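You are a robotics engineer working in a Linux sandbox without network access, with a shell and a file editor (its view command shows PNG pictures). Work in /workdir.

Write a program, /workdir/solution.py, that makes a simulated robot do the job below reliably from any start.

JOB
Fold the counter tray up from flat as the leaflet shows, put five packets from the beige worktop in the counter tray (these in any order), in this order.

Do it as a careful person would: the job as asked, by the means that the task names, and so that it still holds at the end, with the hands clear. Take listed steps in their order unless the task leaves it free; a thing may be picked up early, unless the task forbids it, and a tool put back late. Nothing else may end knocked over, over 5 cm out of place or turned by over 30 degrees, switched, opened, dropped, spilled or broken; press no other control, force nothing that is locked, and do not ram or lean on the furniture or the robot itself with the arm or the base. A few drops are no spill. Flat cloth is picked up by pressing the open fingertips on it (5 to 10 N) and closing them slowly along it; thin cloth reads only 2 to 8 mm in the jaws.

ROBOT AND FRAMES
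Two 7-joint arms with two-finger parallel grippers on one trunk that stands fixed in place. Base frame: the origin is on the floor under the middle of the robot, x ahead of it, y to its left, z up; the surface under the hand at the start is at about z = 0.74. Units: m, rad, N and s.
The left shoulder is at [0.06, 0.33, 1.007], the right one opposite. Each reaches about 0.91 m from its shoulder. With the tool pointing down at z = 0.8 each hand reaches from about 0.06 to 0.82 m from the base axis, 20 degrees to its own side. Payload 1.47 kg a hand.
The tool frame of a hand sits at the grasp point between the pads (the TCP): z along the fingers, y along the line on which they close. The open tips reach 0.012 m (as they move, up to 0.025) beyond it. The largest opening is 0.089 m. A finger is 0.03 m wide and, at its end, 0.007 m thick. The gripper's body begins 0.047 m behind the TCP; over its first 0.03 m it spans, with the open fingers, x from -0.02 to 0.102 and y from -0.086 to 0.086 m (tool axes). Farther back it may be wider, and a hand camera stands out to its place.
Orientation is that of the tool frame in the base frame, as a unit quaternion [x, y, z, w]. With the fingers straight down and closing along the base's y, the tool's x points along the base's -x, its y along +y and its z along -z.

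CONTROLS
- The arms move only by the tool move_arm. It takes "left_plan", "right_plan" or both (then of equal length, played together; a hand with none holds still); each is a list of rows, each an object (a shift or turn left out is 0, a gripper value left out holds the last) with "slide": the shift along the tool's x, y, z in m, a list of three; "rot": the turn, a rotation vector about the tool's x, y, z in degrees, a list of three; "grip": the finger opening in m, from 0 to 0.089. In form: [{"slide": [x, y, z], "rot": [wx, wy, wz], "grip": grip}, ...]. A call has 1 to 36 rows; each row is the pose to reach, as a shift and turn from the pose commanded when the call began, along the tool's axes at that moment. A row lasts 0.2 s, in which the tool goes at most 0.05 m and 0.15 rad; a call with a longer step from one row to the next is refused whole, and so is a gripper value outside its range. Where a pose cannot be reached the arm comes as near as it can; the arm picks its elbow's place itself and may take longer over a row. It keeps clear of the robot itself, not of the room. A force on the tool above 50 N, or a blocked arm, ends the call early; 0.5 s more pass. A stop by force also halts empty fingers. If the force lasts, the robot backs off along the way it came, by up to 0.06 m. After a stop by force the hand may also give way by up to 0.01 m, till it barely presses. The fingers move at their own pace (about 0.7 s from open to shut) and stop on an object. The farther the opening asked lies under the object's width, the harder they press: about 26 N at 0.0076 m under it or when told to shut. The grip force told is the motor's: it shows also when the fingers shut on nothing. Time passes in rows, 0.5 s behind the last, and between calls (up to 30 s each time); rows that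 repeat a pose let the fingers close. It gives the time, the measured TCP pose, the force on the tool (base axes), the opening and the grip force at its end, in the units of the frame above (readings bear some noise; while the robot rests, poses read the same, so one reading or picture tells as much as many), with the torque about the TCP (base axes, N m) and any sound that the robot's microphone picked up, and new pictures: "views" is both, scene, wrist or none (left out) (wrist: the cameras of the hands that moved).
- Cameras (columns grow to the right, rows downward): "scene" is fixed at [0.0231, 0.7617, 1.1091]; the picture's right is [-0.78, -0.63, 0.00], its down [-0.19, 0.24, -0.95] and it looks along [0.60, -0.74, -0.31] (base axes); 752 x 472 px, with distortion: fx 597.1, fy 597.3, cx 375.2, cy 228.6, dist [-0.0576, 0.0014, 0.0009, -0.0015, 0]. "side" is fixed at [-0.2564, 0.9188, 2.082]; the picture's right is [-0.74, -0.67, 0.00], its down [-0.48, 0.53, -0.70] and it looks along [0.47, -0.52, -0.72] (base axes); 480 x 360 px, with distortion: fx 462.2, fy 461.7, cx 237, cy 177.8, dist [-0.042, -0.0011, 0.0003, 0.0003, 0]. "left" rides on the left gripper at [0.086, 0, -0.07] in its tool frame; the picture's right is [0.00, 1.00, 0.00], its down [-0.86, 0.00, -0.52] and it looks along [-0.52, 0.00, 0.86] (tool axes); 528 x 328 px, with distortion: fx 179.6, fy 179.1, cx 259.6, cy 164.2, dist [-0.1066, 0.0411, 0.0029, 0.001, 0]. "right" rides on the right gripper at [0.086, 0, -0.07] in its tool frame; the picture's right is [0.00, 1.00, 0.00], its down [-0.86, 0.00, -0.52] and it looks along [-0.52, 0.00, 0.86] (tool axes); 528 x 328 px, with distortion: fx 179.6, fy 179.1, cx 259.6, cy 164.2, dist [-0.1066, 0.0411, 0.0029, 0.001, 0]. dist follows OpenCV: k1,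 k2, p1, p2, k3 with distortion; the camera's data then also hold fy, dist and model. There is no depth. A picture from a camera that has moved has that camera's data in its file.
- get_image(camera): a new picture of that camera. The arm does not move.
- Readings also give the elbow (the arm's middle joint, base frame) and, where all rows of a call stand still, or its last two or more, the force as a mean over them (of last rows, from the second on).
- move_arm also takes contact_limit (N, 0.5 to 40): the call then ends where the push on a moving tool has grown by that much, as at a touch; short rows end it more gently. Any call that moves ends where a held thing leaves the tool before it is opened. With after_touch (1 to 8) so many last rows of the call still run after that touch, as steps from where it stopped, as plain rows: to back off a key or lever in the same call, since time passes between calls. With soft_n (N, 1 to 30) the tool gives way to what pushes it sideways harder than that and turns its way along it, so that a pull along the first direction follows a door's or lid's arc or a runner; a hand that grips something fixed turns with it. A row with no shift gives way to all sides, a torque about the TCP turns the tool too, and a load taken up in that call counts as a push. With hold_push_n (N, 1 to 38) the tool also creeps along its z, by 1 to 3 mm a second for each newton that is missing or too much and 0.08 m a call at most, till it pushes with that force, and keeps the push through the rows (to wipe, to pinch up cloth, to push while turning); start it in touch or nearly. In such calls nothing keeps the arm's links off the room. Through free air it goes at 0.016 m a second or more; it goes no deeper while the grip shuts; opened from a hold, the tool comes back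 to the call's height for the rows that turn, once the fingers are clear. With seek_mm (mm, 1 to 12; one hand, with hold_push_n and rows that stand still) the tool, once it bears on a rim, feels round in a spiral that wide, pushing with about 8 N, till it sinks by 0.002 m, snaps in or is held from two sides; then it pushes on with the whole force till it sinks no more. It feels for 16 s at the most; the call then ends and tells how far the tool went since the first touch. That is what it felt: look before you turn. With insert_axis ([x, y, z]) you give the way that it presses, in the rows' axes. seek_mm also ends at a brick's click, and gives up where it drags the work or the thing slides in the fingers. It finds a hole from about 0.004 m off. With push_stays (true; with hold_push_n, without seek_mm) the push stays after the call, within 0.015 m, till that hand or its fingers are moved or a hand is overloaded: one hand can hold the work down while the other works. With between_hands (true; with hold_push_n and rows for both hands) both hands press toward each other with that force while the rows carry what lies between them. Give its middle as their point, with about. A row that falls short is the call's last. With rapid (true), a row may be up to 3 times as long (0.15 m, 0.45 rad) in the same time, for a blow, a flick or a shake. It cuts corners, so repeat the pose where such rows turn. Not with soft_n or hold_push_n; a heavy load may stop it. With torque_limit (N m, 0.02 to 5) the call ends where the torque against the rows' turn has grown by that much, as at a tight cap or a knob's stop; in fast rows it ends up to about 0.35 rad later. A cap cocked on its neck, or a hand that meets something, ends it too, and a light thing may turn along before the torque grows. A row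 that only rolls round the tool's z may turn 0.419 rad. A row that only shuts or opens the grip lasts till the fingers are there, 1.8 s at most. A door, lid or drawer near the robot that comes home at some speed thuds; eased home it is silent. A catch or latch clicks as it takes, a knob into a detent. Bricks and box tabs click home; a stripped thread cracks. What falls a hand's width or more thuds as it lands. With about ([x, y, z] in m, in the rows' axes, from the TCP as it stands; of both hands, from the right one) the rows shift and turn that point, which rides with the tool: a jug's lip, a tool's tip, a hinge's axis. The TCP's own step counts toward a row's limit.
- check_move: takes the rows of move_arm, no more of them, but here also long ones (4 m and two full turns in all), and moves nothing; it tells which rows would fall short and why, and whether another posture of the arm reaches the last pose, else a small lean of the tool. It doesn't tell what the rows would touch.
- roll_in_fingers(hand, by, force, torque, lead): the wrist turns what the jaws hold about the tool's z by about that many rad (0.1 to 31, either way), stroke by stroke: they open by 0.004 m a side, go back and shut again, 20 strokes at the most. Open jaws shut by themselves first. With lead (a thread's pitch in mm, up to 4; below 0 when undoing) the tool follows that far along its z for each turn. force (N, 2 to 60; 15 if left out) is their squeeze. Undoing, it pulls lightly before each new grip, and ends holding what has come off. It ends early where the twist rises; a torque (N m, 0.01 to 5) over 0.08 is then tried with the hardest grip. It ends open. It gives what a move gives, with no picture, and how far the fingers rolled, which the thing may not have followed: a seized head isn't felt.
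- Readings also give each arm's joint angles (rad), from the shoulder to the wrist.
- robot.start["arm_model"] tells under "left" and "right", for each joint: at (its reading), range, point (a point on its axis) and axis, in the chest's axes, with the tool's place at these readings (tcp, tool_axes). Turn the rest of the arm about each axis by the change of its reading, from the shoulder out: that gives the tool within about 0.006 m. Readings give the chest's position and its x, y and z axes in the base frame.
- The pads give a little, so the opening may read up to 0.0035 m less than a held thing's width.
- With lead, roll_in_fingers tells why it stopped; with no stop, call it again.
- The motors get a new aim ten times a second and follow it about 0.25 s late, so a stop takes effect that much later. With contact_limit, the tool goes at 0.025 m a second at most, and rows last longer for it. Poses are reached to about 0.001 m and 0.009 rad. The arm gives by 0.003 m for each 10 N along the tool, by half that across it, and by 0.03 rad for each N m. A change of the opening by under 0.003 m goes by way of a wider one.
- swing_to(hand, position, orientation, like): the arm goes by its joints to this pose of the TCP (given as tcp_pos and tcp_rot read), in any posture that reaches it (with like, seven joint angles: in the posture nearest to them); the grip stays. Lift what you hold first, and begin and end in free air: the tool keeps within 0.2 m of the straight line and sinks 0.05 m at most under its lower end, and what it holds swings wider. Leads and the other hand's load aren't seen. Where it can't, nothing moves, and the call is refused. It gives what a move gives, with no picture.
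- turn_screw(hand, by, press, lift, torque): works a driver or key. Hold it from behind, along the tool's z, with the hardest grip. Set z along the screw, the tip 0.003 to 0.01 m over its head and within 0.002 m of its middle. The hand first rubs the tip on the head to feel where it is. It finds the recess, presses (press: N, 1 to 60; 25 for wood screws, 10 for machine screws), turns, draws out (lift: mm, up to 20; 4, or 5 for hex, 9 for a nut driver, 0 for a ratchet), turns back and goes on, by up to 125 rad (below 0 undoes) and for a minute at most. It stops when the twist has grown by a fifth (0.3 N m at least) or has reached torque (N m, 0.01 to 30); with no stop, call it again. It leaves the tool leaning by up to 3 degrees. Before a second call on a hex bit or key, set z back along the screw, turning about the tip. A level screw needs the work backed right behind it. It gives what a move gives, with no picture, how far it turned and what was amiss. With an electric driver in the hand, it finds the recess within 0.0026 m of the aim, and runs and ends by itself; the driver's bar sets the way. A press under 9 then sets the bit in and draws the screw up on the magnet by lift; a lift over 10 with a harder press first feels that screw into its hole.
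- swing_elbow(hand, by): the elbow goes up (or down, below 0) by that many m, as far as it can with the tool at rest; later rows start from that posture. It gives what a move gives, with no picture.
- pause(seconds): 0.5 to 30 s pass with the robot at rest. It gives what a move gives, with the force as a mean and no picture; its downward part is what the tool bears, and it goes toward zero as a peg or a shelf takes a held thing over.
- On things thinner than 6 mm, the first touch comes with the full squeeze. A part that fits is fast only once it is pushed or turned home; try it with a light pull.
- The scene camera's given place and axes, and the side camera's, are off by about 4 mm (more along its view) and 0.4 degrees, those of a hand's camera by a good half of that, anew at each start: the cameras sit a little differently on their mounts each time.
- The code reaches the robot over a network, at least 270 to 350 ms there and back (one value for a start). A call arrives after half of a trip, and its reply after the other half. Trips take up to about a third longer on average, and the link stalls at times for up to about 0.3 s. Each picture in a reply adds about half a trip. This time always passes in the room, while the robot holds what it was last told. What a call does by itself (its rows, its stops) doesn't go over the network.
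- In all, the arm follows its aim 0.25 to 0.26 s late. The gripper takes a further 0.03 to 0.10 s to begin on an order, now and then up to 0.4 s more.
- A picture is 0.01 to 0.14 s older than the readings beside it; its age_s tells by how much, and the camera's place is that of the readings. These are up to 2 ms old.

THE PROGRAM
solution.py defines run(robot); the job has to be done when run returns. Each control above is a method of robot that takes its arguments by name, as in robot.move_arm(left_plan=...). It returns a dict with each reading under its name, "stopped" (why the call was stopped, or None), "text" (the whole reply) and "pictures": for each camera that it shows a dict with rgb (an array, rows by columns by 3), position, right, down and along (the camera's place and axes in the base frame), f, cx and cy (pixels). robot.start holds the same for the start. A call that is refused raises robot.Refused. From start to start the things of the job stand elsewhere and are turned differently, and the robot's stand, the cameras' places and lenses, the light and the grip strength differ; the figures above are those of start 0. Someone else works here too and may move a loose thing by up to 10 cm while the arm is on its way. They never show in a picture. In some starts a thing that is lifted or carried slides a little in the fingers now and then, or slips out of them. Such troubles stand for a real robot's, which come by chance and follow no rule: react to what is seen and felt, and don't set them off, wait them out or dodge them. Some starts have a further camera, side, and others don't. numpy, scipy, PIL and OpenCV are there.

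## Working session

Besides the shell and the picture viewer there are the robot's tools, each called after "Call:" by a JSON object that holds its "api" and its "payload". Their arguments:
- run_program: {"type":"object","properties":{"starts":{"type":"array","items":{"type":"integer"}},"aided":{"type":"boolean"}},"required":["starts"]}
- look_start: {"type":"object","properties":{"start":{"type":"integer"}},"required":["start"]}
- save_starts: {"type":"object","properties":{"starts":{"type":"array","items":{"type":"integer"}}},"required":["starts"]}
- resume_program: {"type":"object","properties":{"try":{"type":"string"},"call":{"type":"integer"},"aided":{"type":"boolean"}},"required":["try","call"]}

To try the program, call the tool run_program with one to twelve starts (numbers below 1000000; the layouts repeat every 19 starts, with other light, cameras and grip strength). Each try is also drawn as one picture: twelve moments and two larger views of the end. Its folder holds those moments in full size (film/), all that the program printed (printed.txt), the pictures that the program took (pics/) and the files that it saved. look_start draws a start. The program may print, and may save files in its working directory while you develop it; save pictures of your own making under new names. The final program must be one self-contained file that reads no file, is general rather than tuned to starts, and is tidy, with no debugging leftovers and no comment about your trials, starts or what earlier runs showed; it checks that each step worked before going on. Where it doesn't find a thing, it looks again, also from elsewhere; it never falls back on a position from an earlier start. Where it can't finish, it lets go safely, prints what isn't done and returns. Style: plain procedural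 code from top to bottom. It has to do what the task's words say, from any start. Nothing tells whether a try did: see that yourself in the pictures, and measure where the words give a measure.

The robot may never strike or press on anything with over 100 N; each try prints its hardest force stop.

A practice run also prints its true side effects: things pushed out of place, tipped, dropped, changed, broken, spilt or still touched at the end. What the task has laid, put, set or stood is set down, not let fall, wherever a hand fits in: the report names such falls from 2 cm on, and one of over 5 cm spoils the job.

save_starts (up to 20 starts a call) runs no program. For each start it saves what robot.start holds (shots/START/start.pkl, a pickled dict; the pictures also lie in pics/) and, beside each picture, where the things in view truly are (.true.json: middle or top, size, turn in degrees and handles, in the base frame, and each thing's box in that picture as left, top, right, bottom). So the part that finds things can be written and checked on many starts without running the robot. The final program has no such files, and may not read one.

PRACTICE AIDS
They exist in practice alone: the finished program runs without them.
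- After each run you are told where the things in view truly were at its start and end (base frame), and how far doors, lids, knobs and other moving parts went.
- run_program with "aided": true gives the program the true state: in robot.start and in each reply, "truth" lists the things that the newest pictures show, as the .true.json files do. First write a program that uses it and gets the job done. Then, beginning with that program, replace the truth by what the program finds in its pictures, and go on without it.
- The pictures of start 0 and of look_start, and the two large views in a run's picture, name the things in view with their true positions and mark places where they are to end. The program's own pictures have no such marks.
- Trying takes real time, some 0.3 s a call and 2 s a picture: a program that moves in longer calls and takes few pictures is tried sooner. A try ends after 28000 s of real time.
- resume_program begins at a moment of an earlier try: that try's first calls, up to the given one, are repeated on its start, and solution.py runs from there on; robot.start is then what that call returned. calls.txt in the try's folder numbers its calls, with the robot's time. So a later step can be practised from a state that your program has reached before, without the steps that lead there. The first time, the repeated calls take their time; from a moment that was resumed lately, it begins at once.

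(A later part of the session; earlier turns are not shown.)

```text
truly, parts that move: counter tray left front ear turns from 90 (shut) to 0 (open) degrees: 0 at the start, -18.9 to 152 on the way, 89.6 at the end; counter tray left inner wall turns from 90 (shut) to 0 (open) degrees: 0 at the start, 0 to 111.2 on the way, 85.2 at the end; counter tray left wall top turns from 90 (shut) to 0 (open) degrees: 0 at the start, 0 to 98.1 on the way, 94 at the end; counter tray left outer wall turns from 90 (shut) to 0 (open) degrees: 0 at the start, 0 to 92.7 on the way, 89.5 at the end; counter tray right front ear turns from 90 (shut) to 0 (open) degrees: 0 at the start, -18.9 to 148.5 on the way, 89.6 at the end; counter tray front wall turns from 90 (shut) to 0 (open) degrees: 0 at the start, 0 to 144.4 on the way, 86.2 at the end; counter tray left back ear turns from 90 (shut) to 0 (open) degrees: 0 at the start, -27.8 to 153.4 on the way, 89.6 at the end; counter tray right outer wall turns from 90 (shut) to 0 (open) degrees: 0 at the start, 0 to 90.5 on the way, 89.5 at the end
The tray is folded and locked, and five packets lie in it.

start 203: the program ran to its end; ended at 827 s after 393 calls; force stops 0; side effects: none; picture: runs/135_start203/film.png
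truly, at the start (base frame, m): counter tray middle [0.585, 0.008, 0.741], turned -91.0 degrees; packet middle [0.463, 0.286, 0.76], turned -81.0 degrees; counter tray inside top [0.589, 0.008, 0.743], turned -91.0 degrees; packet middle [0.654, -0.437, 0.76], turned -61.0 degrees; packet middle [0.458, -0.302, 0.76], turned -79.0 degrees; packet middle [0.541, 0.342, 0.76], turned -91.0 degrees; packet middle [0.735, 0.294, 0.76], turned -80.0 degrees; counter tray left front ear middle [0.487, 0.194, 0.741], turned to 0.0 degrees (shut 90.0, open 0.0); counter tray left wall top middle [0.589, 0.218, 0.741], turned to 0.0 degrees (shut 90.0, open 0.0); counter tray left inner wall middle [0.59, 0.247, 0.741], turned to 0.0 degrees (shut 90.0, open 0.0); counter tray left outer wall middle [0.589, 0.188, 0.741], turned to 0.0 degrees (shut 90.0, open 0.0); counter tray right front ear middle [0.48, -0.174, 0.741], turned to 0.0 degrees (shut 90.0, open 0.0); counter tray right inner wall middle [0.58, -0.231, 0.741], turned to 0.0 degrees (shut 90.0, open 0.0); counter tray right wall top middle [0.581, -0.202, 0.741], turned to 0.0 degrees (shut 90.0, open 0.0); counter tray right outer wall middle [0.581, -0.172, 0.741], turned to 0.0 degrees (shut 90.0, open 0.0); counter tray left back ear middle [0.69, 0.19, 0.741], turned to 0.0 degrees (shut 90.0, open 0.0)
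truly, at the end (base frame, m): counter tray middle [0.523, -0.015, 0.741], turned -104.0 degrees; packet middle [0.487, -0.056, 0.763], turned -14.0 degrees; counter tray inside top [0.527, -0.016, 0.743], turned -104.0 degrees; packet middle [0.576, 0.071, 0.763], turned 166.0 degrees; packet middle [0.51, 0.038, 0.763], turned 166.0 degrees; packet middle [0.55, -0.028, 0.763], turned 152.0 degrees; packet middle [0.528, -0.116, 0.763], turned -14.0 degrees; counter tray left wall top middle [0.561, 0.13, 0.794], turned to 94.3 degrees (shut 90.0, open 0.0); counter tray right wall top middle [0.486, -0.161, 0.794], turned to 94.0 degrees (shut 90.0, open 0.0); counter tray left outer wall middle [0.561, 0.133, 0.768], turned to 89.5 degrees (shut 90.0, open 0.0); counter tray right outer wall middle [0.485, -0.164, 0.768], turned to 89.5 degrees (shut 90.0, open 0.0); counter tray left inner wall middle [0.56, 0.126, 0.768], turned to 84.9 degrees (shut 90.0, open 0.0); counter tray right inner wall middle [0.487, -0.157, 0.768], turned to 85.2 degrees (shut 90.0, open 0.0); counter tray left front ear middle [0.518, 0.141, 0.769], turned to 89.6 degrees (shut 90.0, open 0.0); counter tray left back ear middle [0.602, 0.12, 0.767], turned to 89.6 degrees (shut 90.0, open 0.0); counter tray right front ear middle [0.444, -0.15, 0.769], turned to 89.6 degrees (shut 90.0, open 0.0)
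truly, parts that move: counter tray left front ear turns from 90 (shut) to 0 (open) degrees: 0 at the start, -21.3 to 151.3 on the way, 89.6 at the end; counter tray left wall top turns from 90 (shut) to 0 (open) degrees: 0 at the start, 0 to 97.8 on the way, 94.3 at the end; counter tray left inner wall turns from 90 (shut) to 0 (open) degrees: 0 at the start, 0 to 108.8 on the way, 84.9 at the end; counter tray left outer wall turns from 90 (shut) to 0 (open) degrees: 0 at the start, -0.1 to 92.3 on the way, 89.5 at the end; counter tray right front ear turns from 90 (shut) to 0 (open) degrees: 0 at the start, -21.3 to 151.4 on the way, 89.6 at the end; counter tray right inner wall turns from 90 (shut) to 0 (open) degrees: 0 at the start, 0 to 109.6 on the way, 85.2 at the end; counter tray right wall top turns from 90 (shut) to 0 (open) degrees: 0 at the start, 0 to 99.1 on the way, 94 at the end; counter tray right outer wall turns from 90 (shut) to 0 (open) degrees: 0 at the start, 0 to 90.6 on the way, 89.5 at the end
The tray is folded and locked, and five packets lie in it.

start 204: the program ran to its end; ended at 947 s after 457 calls; force stops 0; side effects: none; picture: runs/135_start204/film.png
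truly, at the start (base frame, m): counter tray middle [0.482, 0.109, 0.741], turned -89.0 degrees; packet middle [0.669, 0.262, 0.76], turned -88.0 degrees; counter tray inside top [0.486, 0.109, 0.743], turned -89.0 degrees; packet middle [0.52, 0.41, 0.76], turned -94.0 degrees; packet middle [0.458, -0.247, 0.76], turned -70.0 degrees; packet middle [0.593, -0.199, 0.76], turned -125.0 degrees; packet middle [0.441, 0.436, 0.76], turned -73.0 degrees; counter tray left outer wall middle [0.478, 0.289, 0.741], turned to 0.0 degrees (shut 90.0, open 0.0); counter tray left wall top middle [0.478, 0.319, 0.741], turned to 0.0 degrees (shut 90.0, open 0.0); counter tray left inner wall middle [0.477, 0.348, 0.741], turned to 0.0 degrees (shut 90.0, open 0.0); counter tray right wall top middle [0.485, -0.101, 0.741], turned to 0.0 degrees (shut 90.0, open 0.0); counter tray right inner wall middle [0.486, -0.13, 0.741], turned to 0.0 degrees (shut 90.0, open 0.0); counter tray right outer wall middle [0.485, -0.071, 0.741], turned to 0.0 degrees (shut 90.0, open 0.0); counter tray right front ear middle [0.383, -0.077, 0.741], turned to 0.0 degrees (shut 90.0, open 0.0); counter tray left back ear middle [0.58, 0.295, 0.741], turned to 0.0 degrees (shut 90.0, open 0.0); counter tray left front ear middle [0.376, 0.291, 0.741], turned to 0.0 degrees (shut 90.0, open 0.0)
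truly, at the end (base frame, m): counter tray middle [0.469, 0.057, 0.741], turned -79.0 degrees; packet middle [0.514, -0.034, 0.763], turned 11.0 degrees; counter tray inside top [0.472, 0.058, 0.743], turned -79.0 degrees; packet middle [0.452, 0.005, 0.763], turned 11.0 degrees; packet middle [0.48, 0.155, 0.763], turned -169.0 degrees; packet middle [0.433, 0.099, 0.763], turned -169.0 degrees; packet middle [0.497, 0.062, 0.763], turned -169.0 degrees; counter tray right wall top middle [0.496, -0.091, 0.794], turned to 94.6 degrees (shut 90.0, open 0.0); counter tray left wall top middle [0.441, 0.205, 0.794], turned to 93.6 degrees (shut 90.0, open 0.0); counter tray right outer wall middle [0.497, -0.094, 0.768], turned to 89.5 degrees (shut 90.0, open 0.0); counter tray left outer wall middle [0.44, 0.208, 0.768], turned to 89.5 degrees (shut 90.0, open 0.0); counter tray right inner wall middle [0.496, -0.087, 0.768], turned to 84.6 degrees (shut 90.0, open 0.0); counter tray left inner wall middle [0.442, 0.201, 0.768], turned to 85.6 degrees (shut 90.0, open 0.0); counter tray right front ear middle [0.453, -0.099, 0.769], turned to 89.6 degrees (shut 90.0, open 0.0); counter tray left front ear middle [0.398, 0.196, 0.769], turned to 89.6 degrees (shut 90.0, open 0.0); counter tray left back ear middle [0.482, 0.212, 0.766], turned to 89.6 degrees (shut 90.0, open 0.0)
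truly, parts that move: counter tray left outer wall turns from 90 (shut) to 0 (open) degrees: 0 at the start, 0 to 91.2 on the way, 89.5 at the end; counter tray left wall top turns from 90 (shut) to 0 (open) degrees: 0 at the start, 0 to 99 on the way, 93.6 at the end; counter tray left inner wall turns from 90 (shut) to 0 (open) degrees: 0 at the start, 0 to 109.9 on the way, 85.6 at the end; counter tray right wall top turns from 90 (shut) to 0 (open) degrees: 0 at the start, 0 to 98.2 on the way, 94.6 at the end; counter tray right inner wall turns from 90 (shut) to 0 (open) degrees: 0 at the start, 0 to 109.3 on the way, 84.6 at the end; counter tray right outer wall turns from 90 (shut) to 0 (open) degrees: 0 at the start, 0 to 90.5 on the way, 89.5 at the end; counter tray right front ear turns from 90 (shut) to 0 (open) degrees: 0 at the start, -27.3 to 151.8 on the way, 89.6 at the end; counter tray left back ear turns from 90 (shut) to 0 (open) degrees: 0 at the start, -39.1 to 154 on the way, 89.6 at the end
The tray is folded and locked, and five packets lie in it.

start 205: the program ran to its end; ended at 825 s after 385 calls; force stops 0; side effects: none; picture: runs/135_start205/film.png
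truly, at the start (base frame, m): counter tray middle [0.566, -0.051, 0.741], turned -108.0 degrees; packet middle [0.517, 0.245, 0.76], turned -67.0 degrees; counter tray inside top [0.569, -0.052, 0.743], turned -108.0 degrees; packet middle [0.675, -0.35, 0.76], turned -97.0 degrees; packet middle [0.739, 0.286, 0.76], turned -84.0 degrees; packet middle [0.607, 0.275, 0.76], turned -97.0 degrees; packet middle [0.576, -0.496, 0.76], turned -110.0 degrees; counter tray right front ear middle [0.412, -0.195, 0.741], turned to 0.0 degrees (shut 90.0, open 0.0); counter tray right wall top middle [0.501, -0.25, 0.741], turned to 0.0 degrees (shut 90.0, open 0.0); counter tray right inner wall middle [0.492, -0.278, 0.741], turned to 0.0 degrees (shut 90.0, open 0.0); counter tray right outer wall middle [0.51, -0.222, 0.741], turned to 0.0 degrees (shut 90.0, open 0.0); counter tray left front ear middle [0.525, 0.156, 0.741], turned to 0.0 degrees (shut 90.0, open 0.0); counter tray right back ear middle [0.606, -0.257, 0.741], turned to 0.0 degrees (shut 90.0, open 0.0); counter tray front wall middle [0.467, -0.019, 0.741], turned to 0.0 degrees (shut 90.0, open 0.0); counter tray left outer wall middle [0.621, 0.121, 0.741], turned to 0.0 degrees (shut 90.0, open 0.0); counter tray left wall top middle [0.63, 0.149, 0.741], turned to 0.0 degrees (shut 90.0, open 0.0)
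truly, at the end (base frame, m): counter tray middle [0.551, -0.028, 0.741], turned -96.0 degrees; packet middle [0.53, 0.019, 0.763], turned 174.0 degrees; counter tray inside top [0.555, -0.029, 0.743], turned -96.0 degrees; packet middle [0.588, 0.064, 0.763], turned 174.0 degrees; packet middle [0.579, -0.034, 0.763], turned 175.0 degrees; packet middle [0.52, -0.073, 0.763], turned -6.0 degrees; packet middle [0.572, -0.129, 0.763], turned -6.0 degrees; counter tray left wall top middle [0.566, 0.121, 0.794], turned to 94.5 degrees (shut 90.0, open 0.0); counter tray right wall top middle [0.535, -0.178, 0.794], turned to 94.9 degrees (shut 90.0, open 0.0); counter tray left outer wall middle [0.566, 0.124, 0.768], turned to 89.5 degrees (shut 90.0, open 0.0); counter tray right outer wall middle [0.535, -0.181, 0.768], turned to 89.5 degrees (shut 90.0, open 0.0); counter tray left inner wall middle [0.566, 0.117, 0.768], turned to 84.7 degrees (shut 90.0, open 0.0); counter tray right inner wall middle [0.536, -0.174, 0.768], turned to 84.3 degrees (shut 90.0, open 0.0); counter tray left front ear middle [0.522, 0.125, 0.769], turned to 89.6 degrees (shut 90.0, open 0.0); counter tray right front ear middle [0.492, -0.173, 0.769], turned to 89.6 degrees (shut 90.0, open 0.0); counter tray left back ear middle [0.608, 0.117, 0.767], turned to 89.6 degrees (shut 90.0, open 0.0)
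truly, parts that move: counter tray right front ear turns from 90 (shut) to 0 (open) degrees: 0 at the start, -20.2 to 150.1 on the way, 89.6 at the end; counter tray right wall top turns from 90 (shut) to 0 (open) degrees: 0 at the start, 0 to 98.9 on the way, 94.9 at the end; counter tray right inner wall turns from 90 (shut) to 0 (open) degrees: 0 at the start, 0 to 109.5 on the way, 84.3 at the end; counter tray right outer wall turns from 90 (shut) to 0 (open) degrees: 0 at the start, 0 to 90.5 on the way, 89.5 at the end; counter tray left front ear turns from 90 (shut) to 0 (open) degrees: 0 at the start, -20.2 to 150.1 on the way, 89.6 at the end; counter tray right back ear turns from 90 (shut) to 0 (open) degrees: 0 at the start, -25.7 to 154.9 on the way, 89.6 at the end; counter tray front wall turns from 90 (shut) to 0 (open) degrees: 0 at the start, 0 to 144.9 on the way, 86.2 at the end; counter tray left outer wall turns from 90 (shut) to 0 (open) degrees: 0 at the start, -0.1 to 92.5 on the way, 89.5 at the end
The tray is folded and locked, and five packets lie in it.

start 206: the program ran to its end; ended at 969 s after 475 calls; force stops 0; side effects: none; picture: runs/135_start206/film.png
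truly, at the start (base frame, m): counter tray middle [0.571, -0.002, 0.741], turned -111.0 degrees; packet middle [0.373, 0.333, 0.76], turned -87.0 degrees; counter tray inside top [0.575, -0.004, 0.743], turned -111.0 degrees; packet middle [0.476, -0.366, 0.76], turned -110.0 degrees; packet middle [0.449, 0.326, 0.76], turned -100.0 degrees; packet middle [0.549, 0.314, 0.76], turned -85.0 degrees; packet middle [0.631, -0.332, 0.76], turned -69.0 degrees; counter tray right front ear middle [0.41, -0.139, 0.741], turned to 0.0 degrees (shut 90.0, open 0.0); counter tray right outer wall middle [0.507, -0.171, 0.741], turned to 0.0 degrees (shut 90.0, open 0.0); counter tray right wall top middle [0.497, -0.198, 0.741], turned to 0.0 degrees (shut 90.0, open 0.0); counter tray right inner wall middle [0.486, -0.226, 0.741], turned to 0.0 degrees (shut 90.0, open 0.0); counter tray left front ear middle [0.541, 0.206, 0.741], turned to 0.0 degrees (shut 90.0, open 0.0); counter tray front wall middle [0.474, 0.034, 0.741], turned to 0.0 degrees (shut 90.0, open 0.0); counter tray right back ear middle [0.601, -0.211, 0.741], turned to 0.0 degrees (shut 90.0, open 0.0); counter tray left outer wall middle [0.635, 0.166, 0.741], turned to 0.0 degrees (shut 90.0, open 0.0); counter tray left wall top middle [0.645, 0.194, 0.741], turned to 0.0 degrees (shut 90.0, open 0.0)
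truly, at the end (base frame, m): counter tray middle [0.483, -0.037, 0.741], turned -110.0 degrees; packet middle [0.542, 0.044, 0.763], turned 159.0 degrees; counter tray inside top [0.486, -0.039, 0.743], turned -110.0 degrees; packet middle [0.471, 0.018, 0.763], turned 159.0 degrees; packet middle [0.475, -0.136, 0.763], turned -21.0 degrees; packet middle [0.439, -0.074, 0.763], turned -20.0 degrees; packet middle [0.508, -0.05, 0.763], turned 159.0 degrees; counter tray right wall top middle [0.43, -0.178, 0.794], turned to 92.1 degrees (shut 90.0, open 0.0); counter tray left wall top middle [0.535, 0.104, 0.794], turned to 94.0 degrees (shut 90.0, open 0.0); counter tray right outer wall middle [0.429, -0.181, 0.768], turned to 89.5 degrees (shut 90.0, open 0.0); counter tray left outer wall middle [0.536, 0.107, 0.768], turned to 89.5 degrees (shut 90.0, open 0.0); counter tray right inner wall middle [0.431, -0.174, 0.768], turned to 87.1 degrees (shut 90.0, open 0.0); counter tray left inner wall middle [0.534, 0.1, 0.768], turned to 85.2 degrees (shut 90.0, open 0.0); counter tray right back ear middle [0.471, -0.193, 0.769], turned to 89.6 degrees (shut 90.0, open 0.0); counter tray right front ear middle [0.389, -0.163, 0.769], turned to 89.6 degrees (shut 90.0, open 0.0); counter tray left front ear middle [0.494, 0.119, 0.769], turned to 89.6 degrees (shut 90.0, open 0.0)
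truly, parts that move: counter tray right front ear turns from 90 (shut) to 0 (open) degrees: 0 at the start, -16.9 to 153.7 on the way, 89.6 at the end; counter tray right outer wall turns from 90 (shut) to 0 (open) degrees: 0 at the start, 0 to 90.6 on the way, 89.5 at the end; counter tray right wall top turns from 90 (shut) to 0 (open) degrees: 0 at the start, 0 to 98.4 on the way, 92.1 at the end; counter tray right inner wall turns from 90 (shut) to 0 (open) degrees: 0 at the start, 0 to 109.1 on the way, 87.1 at the end; counter tray left front ear turns from 90 (shut) to 0 (open) degrees: 0 at the start, -16.9 to 149.4 on the way, 89.6 at the end; counter tray front wall turns from 90 (shut) to 0 (open) degrees: 0 at the start, 0 to 143.6 on the way, 86.5 at the end; counter tray right back ear turns from 90 (shut) to 0 (open) degrees: 0 at the start, -27.1 to 155.2 on the way, 89.6 at the end; counter tray left outer wall turns from 90 (shut) to 0 (open) degrees: 0 at the start, -0.1 to 95.7 on the way, 89.5 at the end
The tray is folded and locked, and five packets lie in it.

start 207: the program ran to its end; ended at 806 s after 392 calls; force stops 0; side effects: none; picture: runs/135_start207/film.png
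truly, at the start (base frame, m): counter tray middle [0.522, -0.101, 0.741], turned -83.0 degrees; packet middle [0.662, 0.278, 0.76], turned -122.0 degrees; counter tray inside top [0.526, -0.101, 0.743], turned -83.0 degrees; packet middle [0.495, -0.452, 0.76], turned -83.0 degrees; packet middle [0.689, -0.425, 0.76], turned -98.0 degrees; packet middle [0.424, 0.224, 0.76], turned -64.0 degrees; packet middle [0.507, 0.244, 0.76], turned -77.0 degrees; counter tray left wall top middle [0.498, 0.107, 0.741], turned to 0.0 degrees (shut 90.0, open 0.0); counter tray left outer wall middle [0.501, 0.078, 0.741], turned to 0.0 degrees (shut 90.0, open 0.0); counter tray left front ear middle [0.4, 0.07, 0.741], turned to 0.0 degrees (shut 90.0, open 0.0); counter tray left inner wall middle [0.494, 0.136, 0.741], turned to 0.0 degrees (shut 90.0, open 0.0); counter tray front wall middle [0.42, -0.113, 0.741], turned to 0.0 degrees (shut 90.0, open 0.0); counter tray right front ear middle [0.443, -0.296, 0.741], turned to 0.0 degrees (shut 90.0, open 0.0); counter tray left back ear middle [0.602, 0.094, 0.741], turned to 0.0 degrees (shut 90.0, open 0.0); counter tray right outer wall middle [0.544, -0.28, 0.741], turned to 0.0 degrees (shut 90.0, open 0.0); counter tray right wall top middle [0.547, -0.31, 0.741], turned to 0.0 degrees (shut 90.0, open 0.0)
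truly, at the end (base frame, m): counter tray middle [0.464, -0.072, 0.741], turned -78.0 degrees; packet middle [0.474, 0.028, 0.763], turned -169.0 degrees; counter tray inside top [0.468, -0.071, 0.743], turned -78.0 degrees; packet middle [0.492, -0.067, 0.763], turned -168.0 degrees; packet middle [0.429, -0.032, 0.763], turned -168.0 degrees; packet middle [0.448, -0.125, 0.763], turned 12.0 degrees; packet middle [0.511, -0.16, 0.763], turned 13.0 degrees; counter tray right wall top middle [0.495, -0.219, 0.794], turned to 94.8 degrees (shut 90.0, open 0.0); counter tray left wall top middle [0.434, 0.075, 0.794], turned to 94.3 degrees (shut 90.0, open 0.0); counter tray right outer wall middle [0.496, -0.222, 0.768], turned to 89.5 degrees (shut 90.0, open 0.0); counter tray left outer wall middle [0.433, 0.078, 0.768], turned to 89.5 degrees (shut 90.0, open 0.0); counter tray right inner wall middle [0.494, -0.215, 0.768], turned to 84.4 degrees (shut 90.0, open 0.0); counter tray left inner wall middle [0.434, 0.071, 0.768], turned to 84.9 degrees (shut 90.0, open 0.0); counter tray right front ear middle [0.452, -0.228, 0.769], turned to 89.6 degrees (shut 90.0, open 0.0); counter tray left front ear middle [0.391, 0.066, 0.769], turned to 89.6 degrees (shut 90.0, open 0.0); counter tray left back ear middle [0.475, 0.083, 0.767], turned to 89.6 degrees (shut 90.0, open 0.0)
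truly, parts that move: counter tray left wall top turns from 90 (shut) to 0 (open) degrees: 0 at the start, 0 to 97.8 on the way, 94.3 at the end; counter tray left outer wall turns from 90 (shut) to 0 (open) degrees: 0 at the start, 0 to 92.3 on the way, 89.5 at the end; counter tray left front ear turns from 90 (shut) to 0 (open) degrees: 0 at the start, -20.2 to 149.5 on the way, 89.6 at the end; counter tray left inner wall turns from 90 (shut) to 0 (open) degrees: 0 at the start, 0 to 109.7 on the way, 84.9 at the end; counter tray front wall turns from 90 (shut) to 0 (open) degrees: 0 at the start, 0 to 144.9 on the way, 86.1 at the end; counter tray right front ear turns from 90 (shut) to 0 (open) degrees: 0 at the start, -20.2 to 150 on the way, 89.6 at the end; counter tray left back ear turns from 90 (shut) to 0 (open) degrees: 0 at the start, -25.6 to 155.1 on the way, 89.6 at the end; counter tray right outer wall turns from 90 (shut) to 0 (open) degrees: 0 at the start, 0 to 90.5 on the way, 89.5 at the end
The tray is folded and locked, and five packets lie in it.

start 208: the program ran to its end; ended at 1011 s after 517 calls; force stops 0; side effects: none; picture: runs/135_start208/film.png
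truly, at the start (base frame, m): counter tray middle [0.645, 0.074, 0.741], turned -81.0 degrees; packet middle [0.513, -0.34, 0.76], turned -123.0 degrees; counter tray inside top [0.649, 0.075, 0.743], turned -81.0 degrees; packet middle [0.79, -0.3, 0.76], turned -53.0 degrees; packet middle [0.625, 0.407, 0.76], turned -96.0 degrees; packet middle [0.821, 0.397, 0.76], turned -78.0 degrees; packet middle [0.477, 0.433, 0.76], turned -96.0 degrees; counter tray right front ear middle [0.572, -0.124, 0.741], turned to 0.0 degrees (shut 90.0, open 0.0); counter tray front wall middle [0.543, 0.058, 0.741], turned to 0.0 degrees (shut 90.0, open 0.0); counter tray right outer wall middle [0.672, -0.104, 0.741], turned to 0.0 degrees (shut 90.0, open 0.0); counter tray right wall top middle [0.677, -0.133, 0.741], turned to 0.0 degrees (shut 90.0, open 0.0); counter tray right inner wall middle [0.681, -0.162, 0.741], turned to 0.0 degrees (shut 90.0, open 0.0); counter tray left front ear middle [0.516, 0.241, 0.741], turned to 0.0 degrees (shut 90.0, open 0.0); counter tray left inner wall middle [0.608, 0.31, 0.741], turned to 0.0 degrees (shut 90.0, open 0.0); counter tray left wall top middle [0.612, 0.281, 0.741], turned to 0.0 degrees (shut 90.0, open 0.0); counter tray left outer wall middle [0.617, 0.252, 0.741], turned to 0.0 degrees (shut 90.0, open 0.0)
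truly, at the end (base frame, m): counter tray middle [0.543, 0.091, 0.741], turned -89.0 degrees; packet middle [0.514, 0.139, 0.763], turned -179.0 degrees; counter tray inside top [0.547, 0.091, 0.743], turned -89.0 degrees; packet middle [0.571, 0.186, 0.763], turned -179.0 degrees; packet middle [0.513, 0.046, 0.763], turned 2.0 degrees; packet middle [0.575, 0.093, 0.763], turned -178.0 degrees; packet middle [0.574, -0.005, 0.763], turned 2.0 degrees; counter tray left wall top middle [0.539, 0.241, 0.794], turned to 94.5 degrees (shut 90.0, open 0.0); counter tray right wall top middle [0.547, -0.059, 0.794], turned to 92.5 degrees (shut 90.0, open 0.0); counter tray left outer wall middle [0.539, 0.244, 0.768], turned to 89.5 degrees (shut 90.0, open 0.0); counter tray right outer wall middle [0.547, -0.063, 0.768], turned to 89.5 degrees (shut 90.0, open 0.0); counter tray left inner wall middle [0.539, 0.237, 0.768], turned to 84.7 degrees (shut 90.0, open 0.0); counter tray left back ear middle [0.582, 0.242, 0.767], turned to 89.6 degrees (shut 90.0, open 0.0); counter tray left front ear middle [0.495, 0.24, 0.769], turned to 89.6 degrees (shut 90.0, open 0.0); counter tray right inner wall middle [0.547, -0.056, 0.768], turned to 86.8 degrees (shut 90.0, open 0.0); counter tray right front ear middle [0.503, -0.06, 0.769], turned to 89.6 degrees (shut 90.0, open 0.0)
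truly, parts that move: counter tray right front ear turns from 90 (shut) to 0 (open) degrees: 0 at the start, -32.8 to 151.1 on the way, 89.6 at the end; counter tray front wall turns from 90 (shut) to 0 (open) degrees: 0 at the start, -0.1 to 149.2 on the way, 86.2 at the end; counter tray right outer wall turns from 90 (shut) to 0 (open) degrees: 0 at the start, 0 to 90.5 on the way, 89.5 at the end; counter tray right wall top turns from 90 (shut) to 0 (open) degrees: 0 at the start, 0 to 99 on the way, 92.5 at the end; counter tray right inner wall turns from 90 (shut) to 0 (open) degrees: 0 at the start, 0 to 109.5 on the way, 86.8 at the end; counter tray left front ear turns from 90 (shut) to 0 (open) degrees: 0 at the start, -32.8 to 144.7 on the way, 89.6 at the end; counter tray left inner wall turns from 90 (shut) to 0 (open) degrees: 0 at the start, 0 to 108.6 on the way, 84.7 at the end; counter tray left wall top turns from 90 (shut) to 0 (open) degrees: 0 at the start, 0 to 98 on the way, 94.5 at the end
The tray is folded and locked, and five packets lie in it.

start 209: the program ran to its end; ended at 792 s after 373 calls; force stops 0; side effects: none; picture: runs/135_start209/film.png
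truly, at the start (base frame, m): counter tray middle [0.541, 0.069, 0.741], turned -105.0 degrees; packet middle [0.403, 0.381, 0.76], turned -115.0 degrees; counter tray inside top [0.545, 0.068, 0.743], turned -105.0 degrees; packet middle [0.628, 0.394, 0.76], turned -93.0 degrees; packet middle [0.685, -0.355, 0.76], turned -86.0 degrees; packet middle [0.532, -0.256, 0.76], turned -89.0 degrees; packet middle [0.524, 0.405, 0.76], turned -85.0 degrees; counter tray right wall top middle [0.486, -0.133, 0.741], turned to 0.0 degrees (shut 90.0, open 0.0); counter tray right outer wall middle [0.494, -0.105, 0.741], turned to 0.0 degrees (shut 90.0, open 0.0); counter tray right inner wall middle [0.478, -0.162, 0.741], turned to 0.0 degrees (shut 90.0, open 0.0); counter tray right front ear middle [0.394, -0.082, 0.741], turned to 0.0 degrees (shut 90.0, open 0.0); counter tray right back ear middle [0.591, -0.135, 0.741], turned to 0.0 degrees (shut 90.0, open 0.0); counter tray front wall middle [0.441, 0.096, 0.741], turned to 0.0 degrees (shut 90.0, open 0.0); counter tray left front ear middle [0.491, 0.274, 0.741], turned to 0.0 degrees (shut 90.0, open 0.0); counter tray back wall middle [0.641, 0.042, 0.741], turned to 0.0 degrees (shut 90.0, open 0.0); counter tray left outer wall middle [0.588, 0.243, 0.741], turned to 0.0 degrees (shut 90.0, open 0.0)
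truly, at the end (base frame, m): counter tray middle [0.501, 0.054, 0.741], turned -112.0 degrees; packet middle [0.461, 0.019, 0.763], turned -22.0 degrees; counter tray inside top [0.504, 0.053, 0.743], turned -112.0 degrees; packet middle [0.528, 0.044, 0.763], turned 152.0 degrees; packet middle [0.494, 0.107, 0.763], turned 158.0 degrees; packet middle [0.563, 0.132, 0.763], turned 158.0 degrees; packet middle [0.493, -0.048, 0.763], turned -22.0 degrees; counter tray right wall top middle [0.444, -0.085, 0.794], turned to 94.8 degrees (shut 90.0, open 0.0); counter tray left wall top middle [0.557, 0.193, 0.794], turned to 93.9 degrees (shut 90.0, open 0.0); counter tray right outer wall middle [0.443, -0.088, 0.768], turned to 89.5 degrees (shut 90.0, open 0.0); counter tray left outer wall middle [0.558, 0.197, 0.768], turned to 89.5 degrees (shut 90.0, open 0.0); counter tray right inner wall middle [0.446, -0.082, 0.768], turned to 84.4 degrees (shut 90.0, open 0.0); counter tray left inner wall middle [0.555, 0.19, 0.768], turned to 85.3 degrees (shut 90.0, open 0.0); counter tray right front ear middle [0.404, -0.069, 0.769], turned to 89.6 degrees (shut 90.0, open 0.0); counter tray right back ear middle [0.484, -0.101, 0.767], turned to 89.6 degrees (shut 90.0, open 0.0); counter tray left front ear middle [0.516, 0.21, 0.769], turned to 89.6 degrees (shut 90.0, open 0.0)
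truly, parts that move: counter tray right wall top turns from 90 (shut) to 0 (open) degrees: 0 at the start, 0 to 99.2 on the way, 94.8 at the end; counter tray right outer wall turns from 90 (shut) to 0 (open) degrees: 0 at the start, 0 to 90.5 on the way, 89.5 at the end; counter tray right inner wall turns from 90 (shut) to 0 (open) degrees: 0 at the start, 0 to 108.4 on the way, 84.4 at the end; counter tray right front ear turns from 90 (shut) to 0 (open) degrees: 0 at the start, -17.2 to 150.4 on the way, 89.6 at the end; counter tray right back ear turns from 90 (shut) to 0 (open) degrees: 0 at the start, -24.1 to 156.5 on the way, 89.6 at the end; counter tray front wall turns from 90 (shut) to 0 (open) degrees: 0 at the start, 0 to 143.8 on the way, 86.1 at the end; counter tray left front ear turns from 90 (shut) to 0 (open) degrees: 0 at the start, -17.2 to 150.1 on the way, 89.6 at the end; counter tray back wall turns from 90 (shut) to 0 (open) degrees: 0 at the start, 0 to 146.4 on the way, 89.6 at the end
The tray is folded and locked, and five packets lie in it.
```

```bash
cd /workdir; ls; ls runs | tail -15; wc -l solution.py; md5sum solution.py
```

```text
dev
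pics
runs
shots
solution.py
src
src_bak1
src_bak10
src_bak11
src_bak12
src_bak2
src_bak3
src_bak4
src_bak5
src_bak6
src_bak7
src_bak8
src_bak9
start0
tmp
133_start100
133_start112
133_start3
134_start112
134_start3
135_start200
135_start201
135_start202
135_start203
135_start204
135_start205
135_start206
135_start207
135_start208
135_start209
1379 solution.py
2684866cbb394b618f57089399edc043  solution.py
```

```bash
cd /workdir; ls runs/135_start206; ls runs/135_start206/film; cat runs/135_start206/printed.txt; wc -l runs/135_start*/calls.txt; for d in runs/135_start*; do echo $d; cat $d/printed.txt; done
```

```text
calls.txt
film
film.png
pics
printed.txt
solution.py
00_0s.png
01_35s.png
02_63s.png
03_102s.png
04_144s.png
05_203s.png
06_286s.png
07_410s.png
08_575s.png
09_753s.png
10_838s.png
11_969s.png
The tray is folded and locked, and five packets lie in it.
  350 runs/135_start200/calls.txt
  393 runs/135_start201/calls.txt
  409 runs/135_start202/calls.txt
  393 runs/135_start203/calls.txt
  457 runs/135_start204/calls.txt
  385 runs/135_start205/calls.txt
  475 runs/135_start206/calls.txt
  392 runs/135_start207/calls.txt
  517 runs/135_start208/calls.txt
  373 runs/135_start209/calls.txt
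 4144 total
runs/135_start200
The tray is folded and locked, and five packets lie in it.
runs/135_start201
The tray is folded and locked, and five packets lie in it.
runs/135_start202
The tray is folded and locked, and five packets lie in it.
runs/135_start203
The tray is folded and locked, and five packets lie in it.
runs/135_start204
The tray is folded and locked, and five packets lie in it.
runs/135_start205
The tray is folded and locked, and five packets lie in it.
runs/135_start206
The tray is folded and locked, and five packets lie in it.
runs/135_start207
The tray is folded and locked, and five packets lie in it.
runs/135_start208
The tray is folded and locked, and five packets lie in it.
runs/135_start209
The tray is folded and locked, and five packets lie in it.
```

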